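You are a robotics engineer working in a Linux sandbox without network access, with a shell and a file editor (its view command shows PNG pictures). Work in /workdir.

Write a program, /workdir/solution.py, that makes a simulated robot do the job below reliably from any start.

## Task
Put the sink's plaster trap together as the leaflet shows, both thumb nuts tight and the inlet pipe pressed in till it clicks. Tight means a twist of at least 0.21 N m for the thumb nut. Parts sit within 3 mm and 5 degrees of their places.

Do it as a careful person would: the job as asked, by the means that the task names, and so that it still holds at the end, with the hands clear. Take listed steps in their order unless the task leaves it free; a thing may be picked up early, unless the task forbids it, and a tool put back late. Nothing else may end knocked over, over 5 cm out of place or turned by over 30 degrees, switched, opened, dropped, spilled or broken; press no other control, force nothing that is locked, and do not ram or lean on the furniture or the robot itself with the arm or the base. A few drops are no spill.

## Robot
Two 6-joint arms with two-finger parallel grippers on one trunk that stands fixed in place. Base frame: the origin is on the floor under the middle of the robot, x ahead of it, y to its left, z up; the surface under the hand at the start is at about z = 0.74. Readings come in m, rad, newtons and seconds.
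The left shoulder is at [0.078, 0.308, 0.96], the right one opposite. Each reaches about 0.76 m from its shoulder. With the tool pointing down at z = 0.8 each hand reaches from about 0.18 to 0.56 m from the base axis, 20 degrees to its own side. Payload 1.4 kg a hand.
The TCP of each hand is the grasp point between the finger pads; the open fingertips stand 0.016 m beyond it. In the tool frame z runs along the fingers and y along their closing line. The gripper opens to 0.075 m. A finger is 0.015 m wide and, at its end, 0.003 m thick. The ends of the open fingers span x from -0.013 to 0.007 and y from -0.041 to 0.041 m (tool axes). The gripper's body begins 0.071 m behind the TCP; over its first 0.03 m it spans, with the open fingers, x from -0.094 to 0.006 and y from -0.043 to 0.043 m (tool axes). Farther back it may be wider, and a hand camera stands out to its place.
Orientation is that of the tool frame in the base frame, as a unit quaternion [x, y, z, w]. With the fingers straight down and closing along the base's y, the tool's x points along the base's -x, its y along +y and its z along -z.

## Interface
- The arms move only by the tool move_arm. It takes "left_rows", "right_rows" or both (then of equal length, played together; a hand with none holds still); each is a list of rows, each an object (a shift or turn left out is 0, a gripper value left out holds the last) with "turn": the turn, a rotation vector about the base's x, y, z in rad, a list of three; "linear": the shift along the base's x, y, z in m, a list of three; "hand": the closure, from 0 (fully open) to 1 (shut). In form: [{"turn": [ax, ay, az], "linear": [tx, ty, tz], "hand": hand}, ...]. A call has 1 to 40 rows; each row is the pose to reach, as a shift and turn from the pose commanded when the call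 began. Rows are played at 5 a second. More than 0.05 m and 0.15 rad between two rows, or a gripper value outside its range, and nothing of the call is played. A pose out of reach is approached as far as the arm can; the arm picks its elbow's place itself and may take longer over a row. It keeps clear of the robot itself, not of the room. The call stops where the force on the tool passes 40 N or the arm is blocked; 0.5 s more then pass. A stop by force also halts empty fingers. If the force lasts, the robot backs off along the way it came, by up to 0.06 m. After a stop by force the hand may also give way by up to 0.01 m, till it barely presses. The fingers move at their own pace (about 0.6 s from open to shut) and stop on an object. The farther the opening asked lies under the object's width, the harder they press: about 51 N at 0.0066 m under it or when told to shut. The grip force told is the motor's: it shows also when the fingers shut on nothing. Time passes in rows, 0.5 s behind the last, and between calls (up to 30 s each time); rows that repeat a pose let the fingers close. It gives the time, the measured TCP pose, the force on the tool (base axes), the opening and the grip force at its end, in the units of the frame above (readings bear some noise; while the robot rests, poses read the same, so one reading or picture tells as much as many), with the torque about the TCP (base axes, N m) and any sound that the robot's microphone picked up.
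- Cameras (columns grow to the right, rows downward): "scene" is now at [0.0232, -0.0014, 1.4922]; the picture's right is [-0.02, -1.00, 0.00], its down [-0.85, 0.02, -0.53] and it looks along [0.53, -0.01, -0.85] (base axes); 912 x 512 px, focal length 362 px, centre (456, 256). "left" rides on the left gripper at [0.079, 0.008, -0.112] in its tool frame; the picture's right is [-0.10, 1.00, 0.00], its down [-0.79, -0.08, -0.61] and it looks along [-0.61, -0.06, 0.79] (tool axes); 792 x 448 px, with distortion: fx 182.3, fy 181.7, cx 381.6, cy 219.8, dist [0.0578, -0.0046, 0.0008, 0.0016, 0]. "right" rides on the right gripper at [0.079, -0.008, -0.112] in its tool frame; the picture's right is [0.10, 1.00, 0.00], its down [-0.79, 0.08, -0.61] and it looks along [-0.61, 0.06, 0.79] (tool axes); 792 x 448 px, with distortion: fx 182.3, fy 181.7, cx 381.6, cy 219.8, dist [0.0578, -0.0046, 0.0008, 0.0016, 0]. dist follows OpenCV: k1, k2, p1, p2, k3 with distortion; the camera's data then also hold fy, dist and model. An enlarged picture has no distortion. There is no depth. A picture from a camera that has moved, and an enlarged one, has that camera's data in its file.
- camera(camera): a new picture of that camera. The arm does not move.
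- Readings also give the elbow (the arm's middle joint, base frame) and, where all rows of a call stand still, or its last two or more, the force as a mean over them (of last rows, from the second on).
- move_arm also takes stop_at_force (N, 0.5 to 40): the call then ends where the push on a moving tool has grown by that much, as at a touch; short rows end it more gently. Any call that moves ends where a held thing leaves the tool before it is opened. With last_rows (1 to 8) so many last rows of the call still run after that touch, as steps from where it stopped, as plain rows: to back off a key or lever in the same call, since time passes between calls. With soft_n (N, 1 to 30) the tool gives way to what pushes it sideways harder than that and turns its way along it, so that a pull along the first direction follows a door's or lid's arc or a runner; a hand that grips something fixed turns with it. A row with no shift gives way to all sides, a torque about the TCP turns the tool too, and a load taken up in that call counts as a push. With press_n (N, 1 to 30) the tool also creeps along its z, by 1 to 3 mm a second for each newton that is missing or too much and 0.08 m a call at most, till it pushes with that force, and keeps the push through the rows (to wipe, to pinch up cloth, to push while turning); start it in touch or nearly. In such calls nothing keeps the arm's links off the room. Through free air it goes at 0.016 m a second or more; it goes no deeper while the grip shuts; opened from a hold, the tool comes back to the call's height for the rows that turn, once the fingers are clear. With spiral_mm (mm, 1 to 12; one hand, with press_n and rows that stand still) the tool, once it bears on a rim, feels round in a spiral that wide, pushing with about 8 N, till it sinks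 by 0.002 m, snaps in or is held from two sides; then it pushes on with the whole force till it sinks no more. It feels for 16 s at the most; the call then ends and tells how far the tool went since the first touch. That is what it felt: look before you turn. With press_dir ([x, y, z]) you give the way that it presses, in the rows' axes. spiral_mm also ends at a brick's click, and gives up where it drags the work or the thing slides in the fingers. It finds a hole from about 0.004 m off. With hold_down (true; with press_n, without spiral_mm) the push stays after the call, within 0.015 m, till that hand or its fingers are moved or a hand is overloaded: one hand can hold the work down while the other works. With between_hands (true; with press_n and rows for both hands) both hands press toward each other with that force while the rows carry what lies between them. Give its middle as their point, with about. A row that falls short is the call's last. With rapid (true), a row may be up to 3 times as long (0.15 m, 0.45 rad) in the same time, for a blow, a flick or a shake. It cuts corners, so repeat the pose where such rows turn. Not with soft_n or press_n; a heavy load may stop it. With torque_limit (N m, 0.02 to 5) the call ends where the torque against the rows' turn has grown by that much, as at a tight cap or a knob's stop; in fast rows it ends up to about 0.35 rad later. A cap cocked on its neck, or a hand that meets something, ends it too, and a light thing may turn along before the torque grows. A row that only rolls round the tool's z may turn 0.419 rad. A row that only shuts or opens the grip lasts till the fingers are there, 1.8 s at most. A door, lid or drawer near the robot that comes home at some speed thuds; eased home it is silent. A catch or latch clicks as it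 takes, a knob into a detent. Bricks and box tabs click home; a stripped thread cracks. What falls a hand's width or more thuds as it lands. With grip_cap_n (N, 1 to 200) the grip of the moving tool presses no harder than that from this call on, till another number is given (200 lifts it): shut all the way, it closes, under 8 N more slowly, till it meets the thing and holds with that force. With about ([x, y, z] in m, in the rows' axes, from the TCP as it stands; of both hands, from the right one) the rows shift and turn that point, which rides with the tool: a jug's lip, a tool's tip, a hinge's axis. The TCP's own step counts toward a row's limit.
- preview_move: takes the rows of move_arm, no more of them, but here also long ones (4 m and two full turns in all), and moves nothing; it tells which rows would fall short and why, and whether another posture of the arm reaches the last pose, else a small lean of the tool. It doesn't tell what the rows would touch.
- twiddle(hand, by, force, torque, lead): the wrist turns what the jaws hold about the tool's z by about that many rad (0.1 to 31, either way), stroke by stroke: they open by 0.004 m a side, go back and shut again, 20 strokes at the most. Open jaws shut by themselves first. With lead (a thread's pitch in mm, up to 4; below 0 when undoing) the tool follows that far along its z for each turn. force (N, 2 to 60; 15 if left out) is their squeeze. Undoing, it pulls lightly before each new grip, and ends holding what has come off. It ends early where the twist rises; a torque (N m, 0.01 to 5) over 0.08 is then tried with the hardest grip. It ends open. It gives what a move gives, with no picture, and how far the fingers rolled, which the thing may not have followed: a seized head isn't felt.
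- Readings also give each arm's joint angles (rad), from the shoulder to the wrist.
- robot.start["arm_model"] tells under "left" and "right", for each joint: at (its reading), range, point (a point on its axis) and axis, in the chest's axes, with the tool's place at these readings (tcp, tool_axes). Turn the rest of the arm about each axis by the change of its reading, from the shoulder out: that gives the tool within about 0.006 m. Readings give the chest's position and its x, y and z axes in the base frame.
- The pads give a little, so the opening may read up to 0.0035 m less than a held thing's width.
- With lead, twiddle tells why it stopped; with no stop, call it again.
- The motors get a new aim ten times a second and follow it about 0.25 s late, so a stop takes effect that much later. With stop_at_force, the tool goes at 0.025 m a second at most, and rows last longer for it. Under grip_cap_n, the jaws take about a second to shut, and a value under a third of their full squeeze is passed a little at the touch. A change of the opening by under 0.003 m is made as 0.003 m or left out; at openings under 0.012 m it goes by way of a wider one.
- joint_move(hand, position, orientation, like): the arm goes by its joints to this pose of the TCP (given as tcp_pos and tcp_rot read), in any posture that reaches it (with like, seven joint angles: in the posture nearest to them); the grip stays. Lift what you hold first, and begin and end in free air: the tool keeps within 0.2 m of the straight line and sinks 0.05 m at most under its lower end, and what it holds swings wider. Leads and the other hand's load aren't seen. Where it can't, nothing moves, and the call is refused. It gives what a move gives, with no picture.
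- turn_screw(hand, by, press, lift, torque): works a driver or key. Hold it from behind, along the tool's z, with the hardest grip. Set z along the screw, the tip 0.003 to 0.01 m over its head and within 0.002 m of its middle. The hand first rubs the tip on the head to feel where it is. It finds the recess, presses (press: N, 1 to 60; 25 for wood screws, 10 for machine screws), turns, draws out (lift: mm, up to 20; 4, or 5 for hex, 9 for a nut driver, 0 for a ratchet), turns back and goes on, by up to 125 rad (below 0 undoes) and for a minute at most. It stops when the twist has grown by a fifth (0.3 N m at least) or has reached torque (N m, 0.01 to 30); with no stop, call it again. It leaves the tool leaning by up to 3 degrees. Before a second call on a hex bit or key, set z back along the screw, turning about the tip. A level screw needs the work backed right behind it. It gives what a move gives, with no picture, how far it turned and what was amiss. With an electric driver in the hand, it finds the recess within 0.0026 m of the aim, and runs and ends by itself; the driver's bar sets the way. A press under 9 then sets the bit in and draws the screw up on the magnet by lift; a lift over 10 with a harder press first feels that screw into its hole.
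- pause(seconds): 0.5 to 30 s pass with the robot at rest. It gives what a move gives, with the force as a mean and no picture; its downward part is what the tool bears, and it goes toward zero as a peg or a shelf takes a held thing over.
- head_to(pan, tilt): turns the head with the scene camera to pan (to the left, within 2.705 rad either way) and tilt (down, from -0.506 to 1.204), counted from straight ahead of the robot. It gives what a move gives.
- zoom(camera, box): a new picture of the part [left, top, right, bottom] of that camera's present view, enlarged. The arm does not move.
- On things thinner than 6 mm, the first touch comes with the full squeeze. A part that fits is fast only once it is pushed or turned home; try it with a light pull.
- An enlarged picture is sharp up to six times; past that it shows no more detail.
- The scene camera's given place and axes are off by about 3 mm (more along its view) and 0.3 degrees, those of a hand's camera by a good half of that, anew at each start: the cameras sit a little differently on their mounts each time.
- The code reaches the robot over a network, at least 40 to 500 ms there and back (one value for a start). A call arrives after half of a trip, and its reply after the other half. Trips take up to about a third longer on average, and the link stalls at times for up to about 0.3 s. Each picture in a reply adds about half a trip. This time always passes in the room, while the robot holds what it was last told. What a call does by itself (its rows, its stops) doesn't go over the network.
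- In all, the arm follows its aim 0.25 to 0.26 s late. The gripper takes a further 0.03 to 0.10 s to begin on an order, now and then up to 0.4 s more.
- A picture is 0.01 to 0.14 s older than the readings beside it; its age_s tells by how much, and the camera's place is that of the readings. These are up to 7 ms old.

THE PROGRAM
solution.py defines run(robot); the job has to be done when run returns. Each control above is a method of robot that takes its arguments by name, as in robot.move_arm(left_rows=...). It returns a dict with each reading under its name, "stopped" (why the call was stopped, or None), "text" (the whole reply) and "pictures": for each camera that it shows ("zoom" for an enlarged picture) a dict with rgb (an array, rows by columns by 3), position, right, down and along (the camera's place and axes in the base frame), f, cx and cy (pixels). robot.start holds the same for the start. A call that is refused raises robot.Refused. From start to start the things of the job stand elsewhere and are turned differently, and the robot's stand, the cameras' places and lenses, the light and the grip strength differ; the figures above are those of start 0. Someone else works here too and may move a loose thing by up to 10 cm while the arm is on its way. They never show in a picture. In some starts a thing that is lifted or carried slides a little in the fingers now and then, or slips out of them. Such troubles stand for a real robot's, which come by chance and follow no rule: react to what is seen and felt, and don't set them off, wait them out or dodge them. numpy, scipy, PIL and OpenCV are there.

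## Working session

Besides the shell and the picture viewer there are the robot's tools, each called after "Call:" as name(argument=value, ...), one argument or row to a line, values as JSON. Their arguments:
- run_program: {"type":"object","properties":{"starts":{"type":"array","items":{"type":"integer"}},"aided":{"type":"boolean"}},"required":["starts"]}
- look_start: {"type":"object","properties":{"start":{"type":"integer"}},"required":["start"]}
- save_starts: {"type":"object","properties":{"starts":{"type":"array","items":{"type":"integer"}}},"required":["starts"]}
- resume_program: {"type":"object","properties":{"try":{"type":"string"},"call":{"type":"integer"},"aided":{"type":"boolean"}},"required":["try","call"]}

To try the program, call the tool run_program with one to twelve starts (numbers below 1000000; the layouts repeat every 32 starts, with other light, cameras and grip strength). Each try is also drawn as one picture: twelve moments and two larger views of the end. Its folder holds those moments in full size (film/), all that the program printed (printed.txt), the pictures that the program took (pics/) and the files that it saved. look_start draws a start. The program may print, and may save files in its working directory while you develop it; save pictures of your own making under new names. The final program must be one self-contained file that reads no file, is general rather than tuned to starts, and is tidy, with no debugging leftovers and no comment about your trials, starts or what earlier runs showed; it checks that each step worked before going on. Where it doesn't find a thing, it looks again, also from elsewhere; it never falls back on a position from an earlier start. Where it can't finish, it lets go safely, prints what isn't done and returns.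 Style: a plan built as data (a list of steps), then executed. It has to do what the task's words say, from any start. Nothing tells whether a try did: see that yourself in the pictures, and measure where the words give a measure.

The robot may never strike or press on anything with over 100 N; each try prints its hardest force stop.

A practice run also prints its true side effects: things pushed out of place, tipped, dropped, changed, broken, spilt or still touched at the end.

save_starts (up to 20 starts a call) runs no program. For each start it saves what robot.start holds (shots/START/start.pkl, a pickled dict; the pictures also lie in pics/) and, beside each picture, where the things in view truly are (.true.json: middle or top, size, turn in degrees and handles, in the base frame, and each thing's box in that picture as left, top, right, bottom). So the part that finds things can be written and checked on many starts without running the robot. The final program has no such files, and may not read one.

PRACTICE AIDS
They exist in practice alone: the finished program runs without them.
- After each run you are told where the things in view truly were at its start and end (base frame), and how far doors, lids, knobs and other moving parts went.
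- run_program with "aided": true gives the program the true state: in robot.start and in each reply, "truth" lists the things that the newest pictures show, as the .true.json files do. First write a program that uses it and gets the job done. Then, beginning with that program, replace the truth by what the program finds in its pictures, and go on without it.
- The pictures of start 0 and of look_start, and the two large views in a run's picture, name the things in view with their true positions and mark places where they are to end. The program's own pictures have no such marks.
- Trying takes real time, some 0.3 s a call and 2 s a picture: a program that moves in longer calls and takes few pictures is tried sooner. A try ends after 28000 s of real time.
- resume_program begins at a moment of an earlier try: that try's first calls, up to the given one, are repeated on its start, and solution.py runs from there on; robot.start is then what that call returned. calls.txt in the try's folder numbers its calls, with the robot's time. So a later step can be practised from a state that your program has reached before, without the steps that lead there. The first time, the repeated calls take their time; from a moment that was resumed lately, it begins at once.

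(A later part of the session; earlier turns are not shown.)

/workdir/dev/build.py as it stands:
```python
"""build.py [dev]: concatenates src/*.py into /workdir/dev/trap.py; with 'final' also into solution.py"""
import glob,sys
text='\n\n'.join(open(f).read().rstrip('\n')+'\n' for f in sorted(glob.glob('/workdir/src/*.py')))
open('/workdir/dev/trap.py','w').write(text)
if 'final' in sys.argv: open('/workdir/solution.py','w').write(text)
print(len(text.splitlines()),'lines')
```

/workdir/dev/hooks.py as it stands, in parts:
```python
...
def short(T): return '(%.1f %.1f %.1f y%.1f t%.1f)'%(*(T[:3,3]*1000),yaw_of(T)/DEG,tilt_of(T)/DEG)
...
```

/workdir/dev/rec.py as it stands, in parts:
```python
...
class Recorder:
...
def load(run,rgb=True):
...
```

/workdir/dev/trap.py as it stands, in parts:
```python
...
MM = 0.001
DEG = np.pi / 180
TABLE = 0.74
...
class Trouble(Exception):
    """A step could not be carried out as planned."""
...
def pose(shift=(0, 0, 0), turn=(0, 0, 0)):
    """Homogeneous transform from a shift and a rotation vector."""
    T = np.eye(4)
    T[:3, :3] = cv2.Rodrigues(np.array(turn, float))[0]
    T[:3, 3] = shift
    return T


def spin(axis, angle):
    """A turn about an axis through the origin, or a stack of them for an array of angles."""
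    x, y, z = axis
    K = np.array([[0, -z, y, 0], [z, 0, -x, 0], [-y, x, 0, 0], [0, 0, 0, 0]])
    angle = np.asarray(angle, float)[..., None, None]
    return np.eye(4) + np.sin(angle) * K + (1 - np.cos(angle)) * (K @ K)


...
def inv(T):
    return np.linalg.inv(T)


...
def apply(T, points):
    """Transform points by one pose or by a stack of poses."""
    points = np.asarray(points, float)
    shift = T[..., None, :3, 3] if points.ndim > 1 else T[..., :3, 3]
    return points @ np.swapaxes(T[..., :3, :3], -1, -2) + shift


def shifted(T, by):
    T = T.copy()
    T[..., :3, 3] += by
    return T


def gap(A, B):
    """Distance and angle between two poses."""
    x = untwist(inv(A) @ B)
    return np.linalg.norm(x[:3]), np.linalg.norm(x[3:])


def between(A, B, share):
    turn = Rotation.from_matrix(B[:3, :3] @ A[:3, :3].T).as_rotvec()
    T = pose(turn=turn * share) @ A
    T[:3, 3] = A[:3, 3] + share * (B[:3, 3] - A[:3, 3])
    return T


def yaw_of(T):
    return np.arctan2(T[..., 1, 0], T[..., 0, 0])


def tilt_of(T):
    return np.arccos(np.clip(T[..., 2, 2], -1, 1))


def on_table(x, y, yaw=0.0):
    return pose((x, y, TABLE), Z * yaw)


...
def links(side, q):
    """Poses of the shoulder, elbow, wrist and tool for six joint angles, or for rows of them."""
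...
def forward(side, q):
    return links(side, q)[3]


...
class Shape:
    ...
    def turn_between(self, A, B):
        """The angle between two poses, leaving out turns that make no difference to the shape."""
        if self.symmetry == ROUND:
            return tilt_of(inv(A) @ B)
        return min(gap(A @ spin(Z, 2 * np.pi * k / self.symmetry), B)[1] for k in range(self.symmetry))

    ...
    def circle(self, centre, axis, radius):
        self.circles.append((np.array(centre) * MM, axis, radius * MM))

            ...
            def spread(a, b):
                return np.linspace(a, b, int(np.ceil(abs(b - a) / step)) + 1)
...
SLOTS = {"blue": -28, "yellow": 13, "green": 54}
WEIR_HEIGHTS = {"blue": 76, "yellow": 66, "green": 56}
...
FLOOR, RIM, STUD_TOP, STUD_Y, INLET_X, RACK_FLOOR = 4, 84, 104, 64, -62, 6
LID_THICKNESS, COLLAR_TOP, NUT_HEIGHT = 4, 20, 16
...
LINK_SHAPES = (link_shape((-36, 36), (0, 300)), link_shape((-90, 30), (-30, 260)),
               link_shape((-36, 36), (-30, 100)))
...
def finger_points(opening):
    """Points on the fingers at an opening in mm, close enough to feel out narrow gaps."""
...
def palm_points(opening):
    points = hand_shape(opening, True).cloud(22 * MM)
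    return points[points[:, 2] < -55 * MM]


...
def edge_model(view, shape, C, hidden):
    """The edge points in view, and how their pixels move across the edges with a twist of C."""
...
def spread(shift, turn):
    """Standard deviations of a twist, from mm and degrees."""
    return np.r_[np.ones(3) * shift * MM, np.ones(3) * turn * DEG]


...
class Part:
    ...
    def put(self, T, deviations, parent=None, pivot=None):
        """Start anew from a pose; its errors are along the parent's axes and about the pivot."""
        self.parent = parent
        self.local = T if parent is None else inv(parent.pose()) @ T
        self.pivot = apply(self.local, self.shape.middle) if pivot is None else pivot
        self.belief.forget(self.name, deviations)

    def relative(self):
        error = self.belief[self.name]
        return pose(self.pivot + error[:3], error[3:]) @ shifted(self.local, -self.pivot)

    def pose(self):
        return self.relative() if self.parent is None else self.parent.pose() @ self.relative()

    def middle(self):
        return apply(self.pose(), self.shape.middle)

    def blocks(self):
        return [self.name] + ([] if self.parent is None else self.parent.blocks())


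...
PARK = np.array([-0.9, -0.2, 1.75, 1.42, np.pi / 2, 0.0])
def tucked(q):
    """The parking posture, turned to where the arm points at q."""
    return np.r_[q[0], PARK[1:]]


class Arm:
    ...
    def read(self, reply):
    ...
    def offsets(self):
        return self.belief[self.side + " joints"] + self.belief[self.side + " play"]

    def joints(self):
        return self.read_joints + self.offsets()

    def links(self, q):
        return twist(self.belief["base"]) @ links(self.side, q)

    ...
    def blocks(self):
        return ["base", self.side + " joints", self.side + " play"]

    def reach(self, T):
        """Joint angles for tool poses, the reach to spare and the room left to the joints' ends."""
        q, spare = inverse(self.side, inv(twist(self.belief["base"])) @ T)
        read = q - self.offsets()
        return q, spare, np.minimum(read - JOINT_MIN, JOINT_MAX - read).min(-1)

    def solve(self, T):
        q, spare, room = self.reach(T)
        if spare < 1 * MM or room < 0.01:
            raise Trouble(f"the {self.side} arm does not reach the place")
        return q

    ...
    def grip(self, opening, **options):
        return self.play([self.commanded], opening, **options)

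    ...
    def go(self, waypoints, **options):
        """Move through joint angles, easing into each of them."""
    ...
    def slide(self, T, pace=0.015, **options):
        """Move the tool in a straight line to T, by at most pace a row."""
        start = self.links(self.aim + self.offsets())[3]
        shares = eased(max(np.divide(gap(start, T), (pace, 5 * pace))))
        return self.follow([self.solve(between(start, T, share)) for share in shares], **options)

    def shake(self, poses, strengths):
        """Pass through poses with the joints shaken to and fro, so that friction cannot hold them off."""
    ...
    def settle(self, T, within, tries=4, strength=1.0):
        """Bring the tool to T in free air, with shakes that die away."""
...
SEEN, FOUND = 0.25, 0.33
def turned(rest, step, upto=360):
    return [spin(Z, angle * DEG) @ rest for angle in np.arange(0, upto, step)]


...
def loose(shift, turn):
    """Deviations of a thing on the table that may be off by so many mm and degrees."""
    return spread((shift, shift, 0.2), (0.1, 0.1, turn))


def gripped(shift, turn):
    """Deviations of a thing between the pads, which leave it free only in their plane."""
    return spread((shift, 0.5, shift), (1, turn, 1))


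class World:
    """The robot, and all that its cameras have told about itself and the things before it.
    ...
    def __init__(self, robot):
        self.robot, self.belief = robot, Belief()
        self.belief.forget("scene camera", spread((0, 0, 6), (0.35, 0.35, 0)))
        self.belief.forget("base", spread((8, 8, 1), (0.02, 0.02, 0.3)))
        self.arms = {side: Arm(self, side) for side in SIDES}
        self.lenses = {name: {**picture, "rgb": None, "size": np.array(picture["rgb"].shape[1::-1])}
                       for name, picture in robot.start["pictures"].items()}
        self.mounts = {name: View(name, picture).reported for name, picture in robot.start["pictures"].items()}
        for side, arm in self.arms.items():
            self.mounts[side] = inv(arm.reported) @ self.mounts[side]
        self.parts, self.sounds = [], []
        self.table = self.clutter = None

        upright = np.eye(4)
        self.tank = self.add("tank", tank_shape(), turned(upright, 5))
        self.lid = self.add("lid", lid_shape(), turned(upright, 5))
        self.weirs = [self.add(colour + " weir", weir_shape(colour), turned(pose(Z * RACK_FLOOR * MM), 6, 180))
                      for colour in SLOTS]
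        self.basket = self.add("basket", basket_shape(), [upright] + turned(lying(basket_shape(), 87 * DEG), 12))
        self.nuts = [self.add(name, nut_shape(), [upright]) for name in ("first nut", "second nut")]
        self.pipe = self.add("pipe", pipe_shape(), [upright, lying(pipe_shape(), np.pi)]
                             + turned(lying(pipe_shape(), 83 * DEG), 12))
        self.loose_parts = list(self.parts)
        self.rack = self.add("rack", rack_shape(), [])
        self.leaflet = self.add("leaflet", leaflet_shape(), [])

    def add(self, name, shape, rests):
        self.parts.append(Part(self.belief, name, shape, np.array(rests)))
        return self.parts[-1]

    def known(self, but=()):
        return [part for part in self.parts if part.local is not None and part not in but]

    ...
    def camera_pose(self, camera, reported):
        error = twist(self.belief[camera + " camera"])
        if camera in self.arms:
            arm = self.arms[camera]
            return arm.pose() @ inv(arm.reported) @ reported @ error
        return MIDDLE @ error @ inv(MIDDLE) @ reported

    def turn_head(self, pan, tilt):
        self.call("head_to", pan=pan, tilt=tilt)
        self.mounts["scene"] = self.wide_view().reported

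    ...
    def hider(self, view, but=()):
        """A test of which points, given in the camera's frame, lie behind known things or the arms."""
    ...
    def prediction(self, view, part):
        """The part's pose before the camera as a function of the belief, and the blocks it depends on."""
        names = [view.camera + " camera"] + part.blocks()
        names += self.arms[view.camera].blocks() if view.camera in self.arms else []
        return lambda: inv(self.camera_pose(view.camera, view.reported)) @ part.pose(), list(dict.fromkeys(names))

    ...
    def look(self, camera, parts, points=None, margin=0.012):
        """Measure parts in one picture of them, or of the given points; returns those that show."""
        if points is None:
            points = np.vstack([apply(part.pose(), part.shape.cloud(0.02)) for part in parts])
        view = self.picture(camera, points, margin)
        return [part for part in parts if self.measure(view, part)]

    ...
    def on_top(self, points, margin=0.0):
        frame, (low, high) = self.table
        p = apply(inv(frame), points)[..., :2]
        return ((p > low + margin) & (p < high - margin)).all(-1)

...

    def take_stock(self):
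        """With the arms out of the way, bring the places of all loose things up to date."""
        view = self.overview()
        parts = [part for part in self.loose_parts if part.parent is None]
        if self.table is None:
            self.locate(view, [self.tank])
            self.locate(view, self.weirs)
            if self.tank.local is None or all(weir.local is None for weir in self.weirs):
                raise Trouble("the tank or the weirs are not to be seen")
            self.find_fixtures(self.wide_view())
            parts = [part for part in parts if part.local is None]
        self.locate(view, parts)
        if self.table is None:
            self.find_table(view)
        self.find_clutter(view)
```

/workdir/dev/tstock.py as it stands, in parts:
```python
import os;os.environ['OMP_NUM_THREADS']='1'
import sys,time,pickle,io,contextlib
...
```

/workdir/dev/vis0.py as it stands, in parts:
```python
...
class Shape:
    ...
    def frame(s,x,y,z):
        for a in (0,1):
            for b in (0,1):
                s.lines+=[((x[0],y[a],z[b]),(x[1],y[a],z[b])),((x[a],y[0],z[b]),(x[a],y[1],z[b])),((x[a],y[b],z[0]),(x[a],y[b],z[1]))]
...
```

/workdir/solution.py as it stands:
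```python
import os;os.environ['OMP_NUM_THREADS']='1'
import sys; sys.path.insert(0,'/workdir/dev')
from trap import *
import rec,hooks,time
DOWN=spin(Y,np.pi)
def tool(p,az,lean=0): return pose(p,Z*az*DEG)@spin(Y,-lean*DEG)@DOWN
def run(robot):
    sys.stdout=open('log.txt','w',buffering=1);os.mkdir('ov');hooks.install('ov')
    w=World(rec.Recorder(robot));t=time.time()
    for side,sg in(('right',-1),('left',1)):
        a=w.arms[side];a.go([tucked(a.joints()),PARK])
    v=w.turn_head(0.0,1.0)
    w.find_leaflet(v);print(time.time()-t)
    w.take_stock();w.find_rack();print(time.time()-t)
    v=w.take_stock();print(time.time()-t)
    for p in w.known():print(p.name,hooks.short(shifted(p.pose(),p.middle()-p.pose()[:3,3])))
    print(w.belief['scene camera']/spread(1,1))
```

```bash
cd /workdir && cat > src/g_plan.py <<'E'
# ---------------------------------------------------------------- ways to hold the parts

PAD = np.array([-2, 0, 8]) * MM


def hold_at(point, heading, lean):
    """The tool with its pads at a point (mm): pointing down, leaned towards x, then turned about z."""
    return pose(np.array(point) * MM) @ spin(Z, heading * DEG) @ spin(Y, np.pi - lean * DEG) @ pose(-PAD)


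@dataclass
class Grasp:
    """Tool poses in the part's frame: where the fingers shut, and where they then hold it."""
    take: np.ndarray
    hold: np.ndarray
    lean: float
    cost: float


def grasp(point, heading, lean, cost=0.0, skew=0):
    return Grasp(hold_at(point, heading + skew, lean), hold_at(point, heading, lean), lean * DEG,
                 cost + min((lean / 50) ** 2, 1) + (skew / 20) ** 2)


@dataclass
class Handling:
    """The grasps of a part, its width in them, its lift off the table and the poses it is set down in."""
    grasps: list
    width: float
    lift: float
    stands: list = field(default_factory=list)

    def opening(self, taking):
        return self.width + (0.02 if taking else 0.009)

    def each(self, name):
        return np.array([getattr(grasp, name) for grasp in self.grasps])


def weir_handling(colour):
    """By the middle of the top edge, or, from afar, by a corner and askew."""
    top = WEIR_HEIGHTS[colour]
    return Handling([grasp((0, 0, top - 9), 90, lean) for lean in range(-40, 41, 10)]
                    + [grasp((0, -38 * side, top - 9), 90, side * lean, 2, skew) for side, lean, skew
                       in product((-1, 1), (40, 50, 60, 70), range(-45, 46, 5))], 5 * MM, 0.1)


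def handlings():
    upright = [np.eye(4)]
    nut = Handling([grasp((0, 0, 11.5), 0, lean) for lean in range(-45, 46, 15)], 28 * MM, 0.045, upright)
    return {
        **{colour + " weir": weir_handling(colour) for colour in SLOTS},
        "tank": Handling([grasp((0, y, 79), heading, lean) for y, heading, lean
                          in product((-68, 68), (90, 270), range(-50, 51, 10))], 27 * MM, 0.045),
        "lid": Handling([grasp((x, 0, 17), heading, lean, (x / 40) ** 2) for x, heading, lean
                         in product((-12, 2, 18, 33), (0, 180), range(-45, 46, 15))],
                        12.4 * MM, 0.05, turned(np.eye(4), 30)),
        "basket": Handling([grasp((0, 0, 68), 0, lean) for lean in range(-100, 101, 10)], 48 * MM, 0.05, upright),
        "first nut": nut,
        "second nut": nut,
        "pipe": Handling([grasp((0, 0, 49), 0, lean) for lean in range(-100, 101, 10)], 42 * MM, 0.06, upright),
    }


# ---------------------------------------------------------------- obstacles and reach

def shortage(value, least, ample):
    """A cost that grows from 0 to 1 as a value falls from ample to least, and is infinite below."""
    share = np.maximum(ample - value, 0) / (ample - least)
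    return np.where(share > 1, np.inf, share ** 2)


def reach_cost(arm, tools, rise):
    """How hard it is for the arm to be at the tool poses and that far above them."""
    costs = []
    for height in (0, rise):
        _, spare, room = arm.reach(shifted(tools, Z * height))
        costs.append(2 * shortage(spare, 3 * MM, 0.035) + 2 * shortage(room, 0.08, 0.35))
    radius = np.linalg.norm(tools[..., :2, 3] - arm.links(PARK)[0, :2, 3], axis=-1)
    return np.maximum(*costs) + shortage(radius, 0.15, 0.22) + 0.3 * radius


def surface(part, T=None, coarse=False):
    """Points on a part where it is, or at the given poses."""
    step = 2.5 * part.shape.step if coarse else 0.6 * part.shape.step
    return apply(part.pose() if T is None else T, part.shape.cloud(step))


class Terrain:
    """The heights of the things on the table, each widened by a few margins."""

    CELL, CORNER, CELLS = 2 * MM, np.array([-0.1, -0.8]), np.array([560, 800])
    MARGINS = np.array([2, 6, 12, 24]) * MM

    def __init__(self, *clouds):
        points = np.vstack(clouds)
        heights = np.zeros(self.CELLS, np.float32)
        np.maximum.at(heights.ravel(), self.index(points), points[:, 2])
        discs = [cv2.getStructuringElement(cv2.MORPH_ELLIPSE, (size, size))
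                 for size in 2 * np.rint(self.MARGINS / self.CELL).astype(int) + 1]
        self.levels = [cv2.dilate(heights, disc).ravel() + np.float32(0.7 * margin)
                       for disc, margin in zip(discs, self.MARGINS)]

    def index(self, points):
        row, column = (np.clip((points[..., k] - self.CORNER[k]) / self.CELL, 0, self.CELLS[k] - 1).astype(np.int32)
                       for k in (0, 1))
        return row * self.CELLS[1] + column

    def cost(self, poses, points, prices, above_table=-1.0):
        """For a cloud at each of the poses, the price of the widest margin that it keeps (or of none)."""
        kept = []
        for batch in np.array_split(poses.astype(np.float32), len(poses) // 500 + 1):
            p = np.swapaxes(batch[:, :3, :3] @ points.T.astype(np.float32) + batch[:, :3, 3:], 1, 2)
            cells, z = self.index(p), p[..., 2]
            kept.append(sum((z > level[cells]).all(1) for level in self.levels) * (z.min(1) > TABLE + above_table))
        return np.array(prices, float)[np.concatenate(kept)]

    def hand_cost(self, tools, opening):
        opening = round(opening / MM)
        cost = self.cost(tools, finger_points(opening), (np.inf, 1.5, 0.3, 0, 0), 1.5 * MM)
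        free = np.isfinite(cost)
        cost[free] += self.cost(tools[free], palm_points(opening), (np.inf, np.inf, 2.5, 0.6, 0), 0.012)
        return cost

    def arm_cost(self, arm, q, opening):
        *frames, tools = arm.links(q)
        cost = self.hand_cost(tools, opening)
        for shape, poses in zip(LINK_SHAPES[1:], frames[1:]):
            free = np.isfinite(cost)
            cost[free] += self.cost(poses[free], shape.cloud(0.036), (np.inf, np.inf, np.inf, 1, 0))
        return cost

    def grasp_cost(self, arm, tools, opening, rise):
        """The cost of reach and of tight spots for an array of tool poses."""
        cost = reach_cost(arm, tools, rise)
        free = np.isfinite(cost)
        cost[free] += self.arm_cost(arm, arm.reach(tools[free])[0], opening)
        return cost


# ---------------------------------------------------------------- routes

HOP_COST, DRAG_COST, LATER_COST = 3.0, 3.0, 7.0


@dataclass
class Step:
    """A part and its seat in the tank's frame. It comes down from hover above the seat, and is guided
    from mouth above it. It may be let go so high above the seat as one of drops."""
    name: str
    part: Part
    seat: np.ndarray
    mouth: float
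    hover: float
    fasten: str = "let go"
    most_lean: float = 50 * DEG
    drops: tuple = (0.0,)


@dataclass
class Hop:
    """One carry: the tool's pose on the part when taking it, the part's pose in the hand, and where
    the part goes, on the table or, with a step, in the tank's frame."""
    arm: Arm
    part: Part
    take: np.ndarray
    held: np.ndarray
    goal: np.ndarray
    step: Step = None


def variants(part, poses):
    """The poses with each of the turns that make no difference to the part."""
    count = part.shape.symmetry
    return poses[..., None, :, :] @ spin(Z, np.arange(count) * 2 * np.pi / count)


class Planner:
    """Chooses arms, grasps, resting places and paths."""

    def __init__(self, world):
        self.world, self.arms, self.tank = world, list(world.arms.values()), world.tank
        self.handlings = handlings()

    def terrain(self, but=(), extra=()):
        return Terrain(self.world.clutter + Z * 0.04, *extra, *map(surface, self.world.known(but)))

    def table(self, terrain, part, poses, taking, rise):
        """Costs by arm, pose, grasp and variant of taking the part at, or bringing it to, the poses."""
        handling = self.handlings[part.name]
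        tools = variants(part, poses)[:, None] @ handling.each("take" if taking else "hold")[:, None]
        costs = np.array([terrain.grasp_cost(arm, tools, handling.opening(taking), rise) for arm in self.arms])
        return costs + taking * handling.each("cost")[:, None]

    def take_costs(self, part):
        """By arm, grasp and variant, for the part where it is."""
        return self.table(self.terrain(), part, part.pose()[None], True, self.handlings[part.name].lift)[:, 0]

    def seat_costs(self, step, places):
        """By arm, place of the tank, grasp and variant; also the poses of the variants in the tank's frame."""
        handling, tank = self.handlings[step.part.name], self.tank.pose()
        drops = np.repeat(step.drops, step.part.shape.symmetry)
        seats = shifted(np.tile(variants(step.part, step.seat), (len(step.drops), 1, 1)), drops[:, None] * Z)
        holds, which = np.unique(handling.each("hold").round(9), axis=0, return_inverse=True)
        tools = seats @ holds[:, None]
        own = self.terrain(but=[part for part in self.world.parts if self.tank.name not in part.blocks()
                                or part is step.part])
        base = own.hand_cost((tank @ tools).reshape(-1, 4, 4), handling.opening(False)).reshape(tools.shape[:2])
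        base += drops / 0.02
        base[tilt_of(tools @ spin(Y, np.pi)) > step.most_lean + DEG] = np.inf
        free = np.isfinite(base)
        rise = (step.hover - np.broadcast_to(drops, base.shape)[free])[:, None]
        rolls = (-50, 0, 50) if step.fasten == "screw" else (0,)
        costs = np.full((2, len(places), *base.shape), np.inf)
        for arm, cost in zip(self.arms, costs):
            cost[:, free] = base[free] + np.max(
                [reach_cost(arm, places[:, None] @ tools[free] @ spin(Z, roll * DEG), rise) for roll in rolls], 0)
        return costs[:, :, which.ravel()], seats

    def spots(self, terrain, part):
        """Poses in which the part can be set down clear of everything, and their costs."""
        grid = product(np.arange(0.21, 0.62, 0.035), np.arange(-0.35, 0.36, 0.035), self.handlings[part.name].stands)
        poses = np.array([shifted(T, (x, y, TABLE)) for x, y, T in grid]).reshape(-1, 4, 4)
        cloud = surface(part, np.eye(4), coarse=True)
        cost = terrain.cost(poses, cloud, (np.inf, np.inf, np.inf, 1, 0))
        cost[~self.world.on_top(apply(poses, cloud), 0.012).all(1)] = np.inf
        return poses[np.isfinite(cost)], cost[np.isfinite(cost)]

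    def route(self, step, place=None, swept=None):
        """The first hop of the cheapest chain of carries that seats the part, or None. With a place for
        the tank and the points that it sweeps on its way there, the part waits clear of those."""
        part, handling = step.part, self.handlings[step.part.name]
        terrain, take = self.terrain(but=[part]), self.take_costs(part)
        seat, seats = self.seat_costs(step, (self.tank.pose() if place is None else place)[None])
        seat = seat[:, 0]
        if place is None:
            tools = self.tank.pose() @ seats @ handling.each("hold")[:, None]
            for arm, cost in zip(self.arms, seat):
                free = np.isfinite(cost)
                cost[free] += terrain.arm_cost(arm, arm.reach(tools[free])[0], handling.opening(False)) / 2
        chains = [] if swept is not None else [(seat, seats, step)]
        if handling.stands and (not chains or (take.min(2) + seat.min(2)).min() > HOP_COST):
            spots, spot_costs = self.spots(terrain, part)
            give = self.table(terrain, part, spots, False, handling.lift) + spot_costs[:, None, None]
            again = give.min(3) + handling.each("cost") + HOP_COST
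            to_go = seat.min(2)
            extra = 0 if swept is None else Terrain(swept).cost(
                spots, surface(part, np.eye(4), coarse=True), (np.inf, np.inf, np.inf, 3, 0))
            for _ in range(2 * bool(len(spots))):
                resting = (again + to_go[:, None]).min((0, 2)) + extra
                onward = (give + resting[:, None, None]).swapaxes(1, 2).reshape(*to_go.shape, -1)
                chains.append((onward, variants(part, spots).reshape(-1, 4, 4), None))
                to_go, extra = onward.min(2), 0
        totals = np.array([take.min(2) + costs.min(2) for costs, _, _ in chains])
        if not np.isfinite(totals).any():
            return None
        chain, a, g = np.unravel_index(totals.argmin(), totals.shape)
        (costs, goals, seating), chosen = chains[chain], handling.grasps[g]
        return Hop(self.arms[a], part, variants(part, np.eye(4))[take[a, g].argmin()] @ chosen.take,
                   inv(chosen.hold), goals[costs[a, g].argmin()], seating)

    def step_costs(self, step, places):
        """What a step would cost with the tank at each of the places."""
        take = np.full((2, 1), HOP_COST) if step.part.local is None else self.take_costs(step.part).min(2)
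        if self.handlings[step.part.name].stands:
            take = np.minimum(take, take.min() + HOP_COST + self.handlings[step.part.name].each("cost"))
        return (self.seat_costs(step, places)[0].min(3) + take[:, None]).min((0, 2))

    def drag(self, steps):
        """A hop that brings the tank to where the steps are easiest, the parts in its way and the
        points that it sweeps; or None if it is best left where it is."""
        world, here = self.world, self.tank.pose()
        if self.step_costs(steps[0], here[None])[0] < HOP_COST:
            return None
        grid = product(np.arange(0.28, 0.58, 0.025), np.arange(-0.24, 0.25, 0.03), np.arange(-60, 61, 15) * DEG)
        places = np.array([here] + [on_table(x, y, yaw_of(here) + turn) for x, y, turn in grid])
        cloud = surface(self.tank, np.eye(4), coarse=True)
        places = places[world.on_top(apply(places, cloud[cloud[:, 2] < MM]), 0.012).all(1)
                        | (np.arange(len(places)) == 0)]
        ways = np.array([[between(here, T, share) for share in (0.2, 0.4, 0.6, 0.8, 1)] for T in places])
        movable = [step.part for step in steps if step.part.local is not None and step.part.parent is None
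                   and self.handlings[step.part.name].stands]
        fixed = self.terrain(but=movable + [part for part in world.parts if self.tank.name in part.blocks()])
        cost = fixed.cost(ways.reshape(-1, 4, 4), cloud, (np.inf, np.inf, 3, 1, 0)).reshape(-1, 5).max(1)
        cost[0] = 0
        places, ways, cost = (a[np.isfinite(cost)] for a in (places, ways, cost))
        pull = self.table(fixed, self.tank, places, False, 0.045)[..., 0] + self.take_costs(self.tank)[:, None, :, 0]
        blocked = np.array([Terrain(surface(part)).cost(ways.reshape(-1, 4, 4), cloud, (1, 1, 1, 0, 0))
                            .reshape(-1, 5).max(1) for part in movable]).reshape(-1, len(places))
        cost += DRAG_COST + pull.min((0, 2)) + HOP_COST * blocked.sum(0)
        cost[0] = 0
        free = np.isfinite(cost)
        cost[free] += self.step_costs(steps[0], places[free])
        free = np.isfinite(cost)
        for step in steps[1:]:
            cost[free] += np.minimum(self.step_costs(step, places[free]), LATER_COST)
        best = cost.argmin()
        if best == 0:
            return None
        a, g = np.unravel_index(pull[:, best].argmin(), pull[:, best].shape)
        hold = self.handlings["tank"].grasps[g].hold
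        return (Hop(self.arms[a], self.tank, hold, inv(hold), places[best]),
                [part for part, hit in zip(movable, blocked[:, best]) if hit],
                np.vstack([surface(self.tank, between(here, places[best], share)) for share in np.linspace(0, 1, 9)]))

    def path(self, arm, goal, opening):
        """Joint angles to pass through to get to the goal with a wide berth."""
        terrain, start = self.terrain(but=[arm.held]), arm.joints()

        def detours(q):
            above, spare, room = arm.reach(np.array([shifted(arm.links(q)[3], Z * up) for up in (0.05, 0.12)]))
            raised = list(above[(spare > 3 * MM) & (room > 0.03)])
            return [[]] + [[via] for via in raised] + [
                before + [tucked(q)] for before in [[]] + [[via] for via in raised]]

        def leg_cost(a, b):
            length = gap(forward(arm.side, a), forward(arm.side, b))[0] + 0.15 * np.abs(b - a).max()
            q = np.linspace(a, b, int(length / 0.012) + 2)
            tools, width = arm.links(q)[3], round(opening / MM)
            clouds = [finger_points(width)] + ([surface(arm.held, arm.held.relative(), True)] if arm.held else [])
            tight = terrain.arm_cost(arm, q, opening) + sum(
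                terrain.cost(tools, cloud, (np.inf, 8, 3, 0.5, 0), 0.01) for cloud in clouds)
            return length * (1 + 4 * np.minimum(tight, 1000).mean()) + 0.05, np.isfinite(tight[1:]).all()

        best, legs = (np.inf, None), {}
        for out, back in product(detours(start), detours(goal)):
            points = [start, *out, *back[::-1], goal]
            for a, b in zip(points, points[1:]):
                key = a.tobytes() + b.tobytes()
                legs[key] = legs.get(key) or leg_cost(a, b)
            costs, free = zip(*(legs[a.tobytes() + b.tobytes()] for a, b in zip(points, points[1:])))
            if all(free) and sum(costs) < best[0]:
                best = sum(costs), points[1:]
        if best[1] is None:
            raise Trouble(f"the {arm.side} arm finds no free way")
        return best[1]


def assembly(world):
    """The plan: the steps of the leaflet, in its order."""
    def at(x=0, y=0, z=0):
        return pose(np.array([x, y, z]) * MM)

    lid_top = RIM + LID_THICKNESS
    return [
        *(Step(f"slide the {weir.name} into its slots", weir, at(x=slot, z=FLOOR), 0.08, 0.105,
               most_lean=70 * DEG, drops=(0, 0.015, 0.03, 0.045)) for weir, slot in zip(world.weirs, SLOTS.values())),
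        Step("stand the basket in its ring", world.basket, at(x=INLET_X, z=FLOOR), 0.0094, 0.105),
        Step("put the lid on", world.lid, at(z=RIM), 0.02, 0.045),
        *(Step(f"tighten the {nut.name}", nut, at(y=y, z=lid_top), 0.016, 0.045, "screw", 0)
          for nut, y in zip(world.nuts, (-STUD_Y, STUD_Y))),
        Step("press the inlet pipe in", world.pipe, at(x=INLET_X, z=RIM + COLLAR_TOP - 40), 0.04, 0.065,
             "press", 20 * DEG),
    ]
E
python3 dev/build.py && cat > dev/tplan.py <<'E'
import os;os.environ['OMP_NUM_THREADS']='1'
import sys,time,pickle
from trap import *
import hooks
from hooks import short
def show(h):
    if h is None: return 'NONE'
    t=h.part.pose()@h.take;g=(h.goal if h.step is None else P.tank.pose()@h.goal);gt=g@inv(h.held)
    return '%s %s take%s q%s spare %.0f -> %s %s q%s spare %.0f'%(h.arm.side,h.part.name,short(t@spin(Y,np.pi)),h.arm.reach(t)[0]/DEG//1,h.arm.reach(t)[1]*1000,'seat' if h.step else 'spot',short(g),h.arm.reach(gt)[0]/DEG//1,h.arm.reach(gt)[1]*1000)
for run in sys.argv[1:]:
    w=pickle.load(open('/tmp/'+run+'.pkl','rb'));P=Planner(w);steps=assembly(w);print('==',run,'tank',short(w.tank.pose()),'lid',short(w.lid.pose()))
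    for a in w.arms.values(): a.read_joints=PARK.copy()
    k=n=0
    while k<len(steps) and n<25:
        n+=1;s=steps[k];t=time.time()
        if s.part.local is None: print('  missing',s.part.name);k+=1;continue
        d=P.drag(steps[k:])
        if d:
            h,blk,swept=d
            if blk: print('  want',short(h.goal),'blockers',[b.name for b in blk]);h=P.route([x for x in steps if x.part is blk[0]][0],h.goal,swept)
        else: h=P.route(s)
        print('  %.1fs'%(time.time()-t),show(h))
        if h is None: k+=1;continue
        if h.step: h.part.put(w.tank.pose()@s.seat,spread(1,1),w.tank);k+=1
        else: h.part.put(h.goal,loose(1,1))
E
cd dev && timeout 550 python3 tplan.py 009_start1 009_start2
```

```text
1518 lines
== 009_start1 tank (550.9 -43.0 739.9 y-88.4 t0.1) lid (374.1 -43.9 740.0 y-91.7 t0.1)
  0.2s left blue weir take(483.7 149.7 817.9 y0.3 t40.0) q[ 23.  27. 115.  -2. 104.  18.] spare 192 -> seat (550.1 -15.0 758.8 y-88.4 t0.1) q[ 37.  54.  64.  28. 113.  32.] spare 49
  want (355.0 -60.0 740.0 y-103.4 t0.0) blockers ['lid']
  2.4s NONE
  want (355.0 -60.0 740.0 y-103.4 t0.0) blockers ['lid']
  2.2s NONE
  want (355.0 -90.0 740.0 y-103.4 t0.0) blockers ['lid']
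  2.0s NONE
  want (355.0 -90.0 740.0 y-103.4 t0.0) blockers ['lid']
  1.7s NONE
  want (455.0 -210.0 740.0 y-148.4 t0.0) blockers ['first nut']
  1.0s right first nut take(500.6 -207.3 758.7 y75.0 t15.0) q[ 11.  49.  83.  39.  76. -63.] spare 93 -> spot (315.0 105.0 740.0 y60.0 t0.0) q[57. 53. 78. 33. 89. -3.] spare 79
  0.8s right tank take(478.4 -44.9 825.8 y1.6 t20.0) q[ 32.  47.  73.  42. 100.  29.] spare 68 -> spot (455.0 -210.0 740.0 y-148.4 t0.0) q[ 25.  31.  99.  47. 109.  83.] spare 137
  0.1s right first nut take(316.4 103.6 759.5 y135.0 t0.0) q[ 62.  61.  61.  56.  90. -73.] spare 45 -> seat (421.5 -155.5 828.0 y31.6 t0.0) q[22. 40. 80. 59. 90. -9.] spare 86
  0.1s right second nut take(306.7 -213.4 759.5 y135.0 t0.0) q[  28.   18.  141.   19.   90. -107.] spare 287 -> seat (488.5 -264.5 828.0 y31.6 t0.0) q[  7.  49.  64.  65.  90. -25.] spare 51
  0.9s NONE
== 009_start2 tank (484.8 -66.0 740.1 y-179.1 t0.1) lid (511.4 137.1 739.9 y180.0 t0.3)
  1.8s NONE
  1.9s left tank take(483.5 7.7 825.0 y-89.2 t30.0) q[ 30.  50.  67.  44.  64. -56.] spare 57 -> spot (380.0 -30.0 740.0 y-119.1 t0.0) q[ 51.  20. 120.  11. 100.  19.] spare 208
  2.2s left yellow weir take(646.7 45.6 805.4 y-68.9 t59.9) q[ 14.  70.  49.  15.  44. -36.] spare 25 -> seat (373.7 -41.4 789.0 y-119.1 t0.0) q[ 57.  16. 140. -34. 114.  14.] spare 284
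  1.7s NONE
  0.1s right basket take(261.4 -226.3 813.9 y-30.2 t30.2) q[ 30.  -9. 154.  17. 115.  57.] spare 343 -> seat (410.2 24.2 744.0 y60.9 t0.0) q[ 40.  35.  97.  18.  80. -18.] spare 132
  0.1s left lid take(491.5 137.1 765.0 y-0.0 t0.3) q[18. 65. 53. 61. 89. 18.] spare 31 -> seat (380.0 -30.0 824.0 y-119.1 t0.0) q[ 42.  45.  71.  63.  90. 103.] spare 64
  0.1s right first nut take(268.4 56.9 759.5 y90.0 t0.0) q[ 62.  52.  79.  47.  89. -28.] spare 83 -> seat (324.1 1.1 828.0 y75.9 t0.0) q[ 51.  41.  77.  60.  90. -25.] spare 79
  1.2s left second nut take(348.4 165.7 759.5 y0.0 t0.0) q[ 22.  36. 111.  32.  90.  22.] spare 175 -> spot (245.0 35.0 740.0 y-150.0 t0.0) q[ 62.  30. 121.  28.  90. -88.] spare 211
  1.3s right second nut take(245.5 33.1 759.5 y105.0 t0.0) q[ 65.  45.  93.  40.  90. -40.] spare 120 -> seat (435.9 -61.1 828.0 y60.9 t0.0) q[ 34.  53.  56.  69.  90. -27.] spare 36
  1.3s left pipe take(254.3 -42.4 769.7 y-139.0 t33.1) q[ 77.  59.  77.  60. 118. -58.] spare 77 -> spot (245.0 175.0 740.0 y30.0 t0.0) q[ 62.  10. 150.  21. 139.  93.] spare 326
  0.2s left pipe take(242.6 177.4 796.5 y-45.0 t10.0) q[ 34.   5. 144.  20.  88. -11.] spare 299 -> seat (410.2 24.2 804.0 y-44.1 t0.0) q[38. 42. 73. 54. 89. -6.] spare 68
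```

```bash
cd /workdir && python3 - <<'E'
p='src/g_plan.py';s=open(p).read()
s=s.replace("np.arange(0.21, 0.62, 0.035), np.arange(-0.35, 0.36, 0.035)","np.arange(0.21, 0.62, 0.025), np.arange(-0.35, 0.36, 0.035)")
s=s.replace("cost[~self.world.on_top(apply(poses, cloud), 0.012).all(1)] = np.inf","cost[~self.world.on_top(apply(poses, np.clip(cloud, -0.07, 0.07) * (1, 0.7, 1)), 0.012).all(1)] = np.inf")
open(p,'w').write(s)
E
python3 dev/build.py; cd dev; python3 - <<'E'
import os;os.environ['OMP_NUM_THREADS']='1'
import pickle
from trap import *
import hooks
w=pickle.load(open('/tmp/009_start1.pkl','rb'));P=Planner(w)
print(w.table[0].round(2),w.table[1]*1000,len(w.clutter))
T=P.terrain(but=[w.lid]);sp,c=P.spots(T,w.lid);print(len(sp));print([hooks.short(x) for x in sp[::4]])
im=np.clip((T.levels[0].reshape(T.CELLS)-TABLE)*2000,0,255).astype(np.uint8)[::-1,::-1]
cv2.imwrite('/tmp/t.png',im)
E
```

```text
1518 lines
[[-0.  -1.   0.   0. ]
 [ 1.  -0.   0.   0. ]
 [ 0.   0.   1.   0.7]
 [ 0.   0.   0.   1. ]] [[-334.2 -847.7]
 [ 385.8 -268.8]] 213
100
['(335.0 -70.0 740.0 y90.0 t0.0)', '(335.0 0.0 740.0 y90.0 t0.0)', '(335.0 70.0 740.0 y90.0 t0.0)', '(335.0 140.0 740.0 y90.0 t0.0)', '(335.0 210.0 740.0 y90.0 t0.0)', '(360.0 -105.0 740.0 y150.0 t0.0)', '(360.0 -70.0 740.0 y0.0 t0.0)', '(360.0 -70.0 740.0 y150.0 t0.0)', '(360.0 -70.0 740.0 y-60.0 t0.0)', '(360.0 -35.0 740.0 y90.0 t0.0)', '(360.0 -35.0 740.0 y-90.0 t0.0)', '(360.0 0.0 740.0 y60.0 t0.0)', '(360.0 0.0 740.0 y180.0 t0.0)', '(360.0 0.0 740.0 y-60.0 t0.0)', '(360.0 35.0 740.0 y150.0 t0.0)', '(360.0 70.0 740.0 y90.0 t0.0)', '(360.0 70.0 740.0 y-60.0 t0.0)', '(360.0 210.0 740.0 y60.0 t0.0)', '(385.0 -105.0 740.0 y90.0 t0.0)', '(385.0 -70.0 740.0 y90.0 t0.0)', '(385.0 -35.0 740.0 y60.0 t0.0)', '(385.0 -35.0 740.0 y-90.0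 t0.0)', '(385.0 245.0 740.0 y30.0 t0.0)', '(610.0 245.0 740.0 y90.0 t0.0)', '(610.0 280.0 740.0 y150.0 t0.0)']
```

View /tmp/009_start1.jpg

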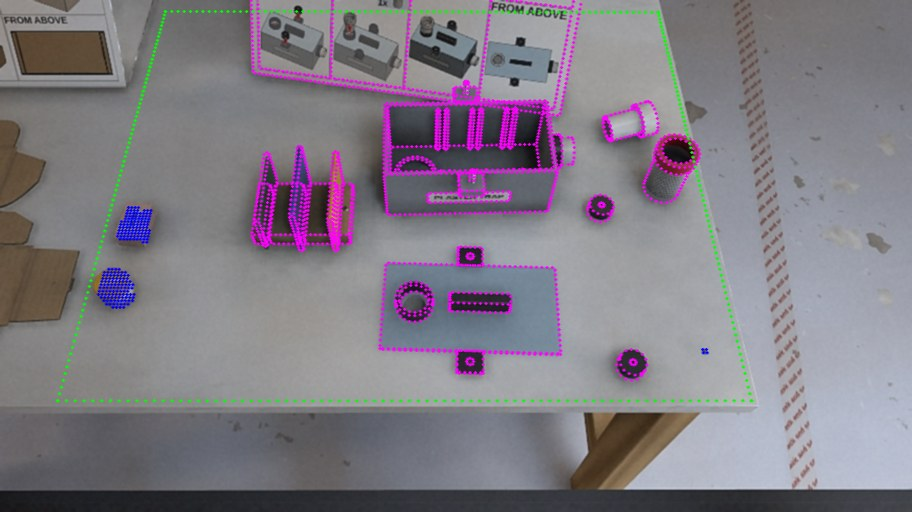

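```bash
cd /workdir && cat > src/h_job.py <<'E'
# ---------------------------------------------------------------- skills

class Fitter:
    """Carries out steps: looks, plans one hop, makes it, and looks again."""

    def __init__(self, robot):
        self.world = World(robot)
        self.planner, self.tank = Planner(self.world), self.world.tank
        self.surveyed = set()

    def begin(self):
        for arm in self.world.arms.values():
            arm.go([tucked(arm.joints()), PARK])
        self.world.turn_head(0.0, 1.0)

    def travel(self, arm, goal, opening=None):
        arm.go(self.planner.path(arm, goal, opening or arm.opening), opening=opening)

    def survey(self, arm):
        """Two looks at the tank from well above it, which show how the arm's joints are set."""
        tools = np.array([pose(self.tank.middle()) @ hold_at((0, 0, 0), heading, lean) @ pose(-Z * back) for
                          heading, lean, back in product(range(0, 360, 15), range(0, 61, 10), (0.14, 0.18, 0.22))])
        cost = self.planner.terrain().grasp_cost(arm, shifted(tools, -Z * 0.04), 0.04, 0.04)
        cost += 10 * np.linalg.norm(tools[:, :3, 3] - self.tank.middle(), axis=1)
        q = arm.reach(tools)[0]
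        for roll in (-0.6, 0.6):
            self.travel(arm, q[np.argmin(cost + 3 * np.abs(q[:, 5] - roll))], 0.04)
            if not self.world.look(arm.side, [self.tank], margin=0.04):
                raise Trouble(f"the {arm.side} hand's camera does not show the tank")
        self.surveyed.add(arm.side)

    def sight(self, arm, parts, margin=0.012):
        """Measure parts with the hand's camera; the first of them must show."""
        if parts[0] not in self.world.look(arm.side, parts, margin=margin):
            raise Trouble(f"the {parts[0].name} is not where it was")

    def check_grip(self, arm):
        if abs(arm.opening + MM - self.planner.handlings[arm.held.name].width) > 3.5 * MM:
            part, arm.held = arm.held, None
            part.parent = part.local = None
            raise Trouble(f"the {part.name} is not in the fingers")

    def take(self, hop):
        arm, part, handling = hop.arm, hop.part, self.planner.handlings[hop.part.name]
        if arm.side not in self.surveyed:
            self.survey(arm)

        def grip_pose(height):
            return shifted(part.pose() @ hop.take, Z * height)

        self.travel(arm, arm.solve(grip_pose(0.045)), handling.opening(True))
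        self.sight(arm, [part], 0.025)
        arm.slide(grip_pose(0.02))
        self.sight(arm, [part])
        arm.slide(grip_pose(0), free=False)
        if gap(arm.pose(), grip_pose(0))[0] > 7 * MM:
            raise Trouble(f"the fingers do not get round the {part.name}")
        taken = inv(arm.pose()) @ part.pose()
        arm.grip(0)
        arm.held = part
        part.put(arm.pose() @ shifted(hop.held, (apply(taken @ hop.take, PAD) - PAD) * (1, 0, 1)),
                 gripped(2, 3), arm, PAD)
        self.check_grip(arm)

    def lift(self, arm):
        handling = self.planner.handlings[arm.held.name]
        arm.slide(shifted(arm.target(), Z * handling.lift), free=False)
        self.check_grip(arm)
        self.sight(arm, [arm.held])

    def release(self, arm, T, deviations, parent=None, rise=0.045):
        """Open the fingers, note that the part is left at T, and draw the hand up."""
        part, arm.held = arm.held, None
        arm.grip(self.planner.handlings[part.name].opening(False))
        part.put(T, deviations, parent)
        arm.slide(shifted(arm.target(), Z * rise), free=False)

    def set_down(self, hop):
        arm, part, lift = hop.arm, hop.part, self.planner.handlings[hop.part.name].lift

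        def tool_at(height):
            return shifted(hop.goal, Z * height) @ inv(part.relative())

        self.travel(arm, arm.solve(tool_at(lift)))
        self.check_grip(arm)
        self.sight(arm, [part])
        arm.slide(tool_at(-2 * MM), 0.008, free=False)
        self.release(arm, hop.goal, loose(3, 3), rise=lift)

    def drag(self, hop):
        arm = hop.arm
        arm.slide(shifted(arm.target(), Z * 3 * MM), free=False)
        arm.slide(shifted(hop.goal, Z * 3 * MM) @ inv(self.tank.relative()), 0.01, free=False)
        arm.slide(hop.goal @ inv(self.tank.relative()), free=False)
        self.release(arm, hop.goal, loose(6, 4))

    def seat(self, hop):
        arm, part, step = hop.arm, hop.part, hop.step
        drop = hop.goal[2, 3] - step.seat[2, 3]
        guides = [self.tank] + ([self.world.lid] if self.world.lid.parent is self.tank else [])

        def tool_at(height):
            return self.tank.pose() @ shifted(hop.goal, Z * (height - drop)) @ inv(part.relative())

        def height():
            return (inv(self.tank.pose()) @ part.pose())[2, 3] - step.seat[2, 3]

        self.travel(arm, arm.solve(tool_at(step.hover)))
        self.check_grip(arm)
        self.sight(arm, [part] + guides)
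        arm.slide(tool_at(step.mouth + 7 * MM))
        for attempt in range(4):
            for _ in range(2):
                arm.settle(tool_at(step.mouth + 6 * MM), 0.7 * MM)
                self.sight(arm, [part] + guides)
                self.world.look("scene", [part] + guides)
            arm.settle(tool_at(step.mouth + 6 * MM), 0.7 * MM)
            depths = np.r_[np.linspace(6, -6, 12), np.linspace(-6, -14, 8)] * MM
            arm.shake([tool_at(max(step.mouth + depth, -4 * MM)) for depth in depths], np.full(20, 0.6 + 0.2 * attempt))
            if height() < max(step.mouth - 0.01, 3 * MM):
                break
            arm.slide(tool_at(step.mouth + 7 * MM), free=False)
        else:
            raise Trouble(f"the {part.name} does not go in")
        arm.slide(tool_at(drop - 2 * MM), 0.008, free=False)
        self.release(arm, self.tank.pose() @ shifted(hop.goal, -Z * drop), spread(1, 1), self.tank, step.hover - drop)

    def make(self, hop):
        self.take(hop)
        if hop.part is self.tank:
            self.drag(hop)
        else:
            self.lift(hop.arm)
            (self.seat if hop.step else self.set_down)(hop)
        self.travel(hop.arm, PARK)

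    def next_hop(self, steps):
        drag = self.planner.drag(steps)
        if drag is None:
            return self.planner.route(steps[0])
        hop, blockers, swept = drag
        if not blockers:
            return hop
        return self.planner.route(next(step for step in steps if step.part is blockers[0]), hop.goal, swept)
E
python3 - <<'E'
p='/workdir/src/e_arm.py';s=open(p).read()
s=s.replace('''    def blocks(self):
        return ["base"''','''    def target(self):
        """The tool's pose that was last aimed at."""
        return self.links(self.aim + self.offsets())[3]

    def blocks(self):
        return ["base"''')
s=s.replace("        start = self.links(self.aim + self.offsets())[3]\n        shares","        start = self.target()\n        shares")
open(p,'w').write(s)
E
cat > dev/hooks.py <<'E'
"""Development logging and overlays, patched onto trap.py."""
import sys,time,pickle,os,numpy as np,cv2,trap
from trap import *
from PIL import Image
np.set_printoptions(precision=1,suppress=True,linewidth=170)
KEEP={'dir':None,'depth':0}
def short(T): return '(%.1f %.1f %.1f y%.1f t%.1f)'%(*(T[:3,3]*1000),yaw_of(T)/DEG,tilt_of(T)/DEG)
def say(*a): print('  '*KEEP['depth']+' '.join(map(str,a)))
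def overlay(view,items,path):
    im=np.clip(view.rgb,0,255).astype(np.uint8).copy()
    for pixels,col in items:
        for u in pixels:
            if abs(u).max()<3000: cv2.circle(im,(int(u[0]*16),int(u[1]*16)),14,col,-1,cv2.LINE_AA,4)
    Image.fromarray(im).save(path,quality=88)
def show(h,tank):
    if h is None: return 'NONE'
    t=h.part.pose()@h.take;g=(h.goal if h.step is None else tank.pose()@h.goal);gt=g@inv(h.held)
    return '%s %s take%s q%s spare %.0f -> %s %s q%s spare %.0f'%(h.arm.side,h.part.name,short(t@spin(Y,np.pi)),h.arm.reach(t)[0]/DEG//1,h.arm.reach(t)[1]*1000,'seat' if h.step else 'spot',short(g),h.arm.reach(gt)[0]/DEG//1,h.arm.reach(gt)[1]*1000)
def wrap(cls,name,before=None,after=None):
    if not hasattr(cls,name): return
    f=getattr(cls,name)
    def g(self,*a,**k):
        if before: say(before(self,*a,**k));KEEP['depth']+=1
        try: r=f(self,*a,**k)
        except Trouble as e:
            if not getattr(e,'told',0): say('TROUBLE',name,e);e.told=1
            raise
        finally: KEEP['depth']-=bool(before)
        if after:
            m=after(self,r,*a,**k)
            if m: say(m)
        return r
    setattr(cls,name,g)
def armstate(a,r,what):
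    n=getattr(a.world.robot,'n',0);s='%s #%d %s at %s err %s'%(what,n,a.side[0],a.pose()[:3,3]*1000,(a.pose()-a.target())[:3,3]*1000)
    if r: s+=' F %s w %.1f'%(np.array(r[a.side+'_wrist_force']),a.opening*1000)+(' STOP '+r['stopped'] if r['stopped'] else '')
    if r and 'sound' in r['text'].lower(): s+=' '+str([l for l in r['text'].splitlines() if 'sound' in l.lower()])
    w=a.world
    if a.held and a.held is not w.tank and w.tank.local is not None and a.held.local is not None:
        T=inv(w.tank.pose())@a.held.pose()
        if np.abs(T[:2,3]).max()<.1: s+=' in tank '+short(T)
    return s
def install(save=None):
    KEEP['dir']=save
    fit0=World.fit;pic0=World.picture
    def picture(self,*a,**k):
        v=pic0(self,*a,**k);v.n=getattr(self.robot,'n',0);v.items=[];return v
    def fit(self,view,part):
        pred=self.prediction(view,part)[0]();f=fit0(self,view,part)
        if f is None: say('. #%d %s %s: none'%(getattr(view,'n',0),view.camera,part.name));return f
        m=part.shape.middle;d=(apply(f.C,m)-apply(pred,m))@self.camera_pose(view.camera,view.reported)[:3,:3].T
        say('. #%d %s %s: sup %.2f shown %.2f d %s r %.1f'%(getattr(view,'n',0),view.camera,part.name,f.support,f.shown,d*1000,part.shape.turn_between(pred,f.C)/DEG))
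        if KEEP['dir'] and hasattr(view,'items'):
            view.items=[i for i in view.items if i[2] is not part]+[(edge_model(view,part.shape,f.C,self.hider(view,[part]))[0],(255,0,255) if f.support>SEEN else (255,0,0),part)]
            overlay(view,[i[:2] for i in view.items],'%s/o%04d.jpg'%(KEEP['dir'],view.n))
        return f
    World.fit=fit;World.picture=picture
    for name in('go','slide','shake','grip'): wrap(Arm,name,after=lambda s,r,*a,name=name,**k:armstate(s,r,name))
    if not hasattr(trap,'Fitter'): return
    for name in('take','lift','seat','set_down','drag','release','survey','enter','screw','press','recover','inspect','hold_tank','start_thread','tighten','aim'): wrap(Fitter,name,before=lambda s,*a,name=name,**k:name.upper())
    wrap(Fitter,'make',before=lambda s,h:'HOP '+show(h,s.tank))
    wrap(Fitter,'survey',after=lambda s,r,a:'offsets %s base %s'%(a.offsets()/DEG,a.belief['base']/spread(1,1)))
    wrap(World,'take_stock',before=lambda s,*a:'STOCK',after=lambda s,r,*a:'known '+' '.join(p.name+short(p.pose()) for p in s.known())+' clutter %d'%len(s.clutter))
def checkpoint(f,extra=None):
    r=f.world.robot;f.world.robot=None;pickle.dump((f,extra),open('ck_%d.pkl'%r.n,'wb'));f.world.robot=r;say('CHECKPOINT',r.n)
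def restore(run,n,robot):
    f,extra=pickle.load(open('/workdir/runs/%s/ck_%d.pkl'%(run,n),'rb'));f.world.robot=robot;robot.n=n;f.planner=Planner(f.world)
    for p,q in zip(f.world.parts,World(robot).parts): p.shape,p.rests=q.shape,(q.rests if len(q.rests) else p.rests)
    return f,extra
E
cat > solution.py <<'E'
import os;os.environ['OMP_NUM_THREADS']='1'
import sys; sys.path.insert(0,'/workdir/dev')
from trap import *
import rec,hooks,time,traceback
RESUME=None
def run(robot):
    sys.stdout=open('log.txt','w',buffering=1);os.mkdir('ov');hooks.install('ov');robot=rec.Recorder(robot)
    if RESUME: f,_=hooks.restore(*RESUME,robot)
    else: f=Fitter(robot);f.begin()
    try:
        for n in range(7):
            f.world.take_stock();hooks.checkpoint(f)
            steps=[s for s in assembly(f.world) if s.part.parent is not f.tank]
            if steps[0].fasten!='let go': break
            f.make(f.next_hop(steps))
    except Exception: traceback.print_exc(file=sys.stdout)
E
python3 dev/build.py; head -20 runs/013_start2/calls.txt | cut -c1-150
```

```text
1668 lines
1 6.5 s move_arm
2 12.3 s move_arm
3 13.4 s head_to
4 13.5 s camera
5 15.4 s zoom
6 15.6 s zoom
7 15.8 s zoom
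8 16.0 s zoom
9 16.2 s zoom
10 18.5 s zoom
11 18.7 s zoom
12 20.5 s zoom
13 20.7 s zoom
14 20.9 s zoom
15 21.1 s zoom
16 21.5 s zoom
17 21.9 s zoom
18 22.5 s zoom
19 22.8 s zoom
20 23.0 s zoom
```

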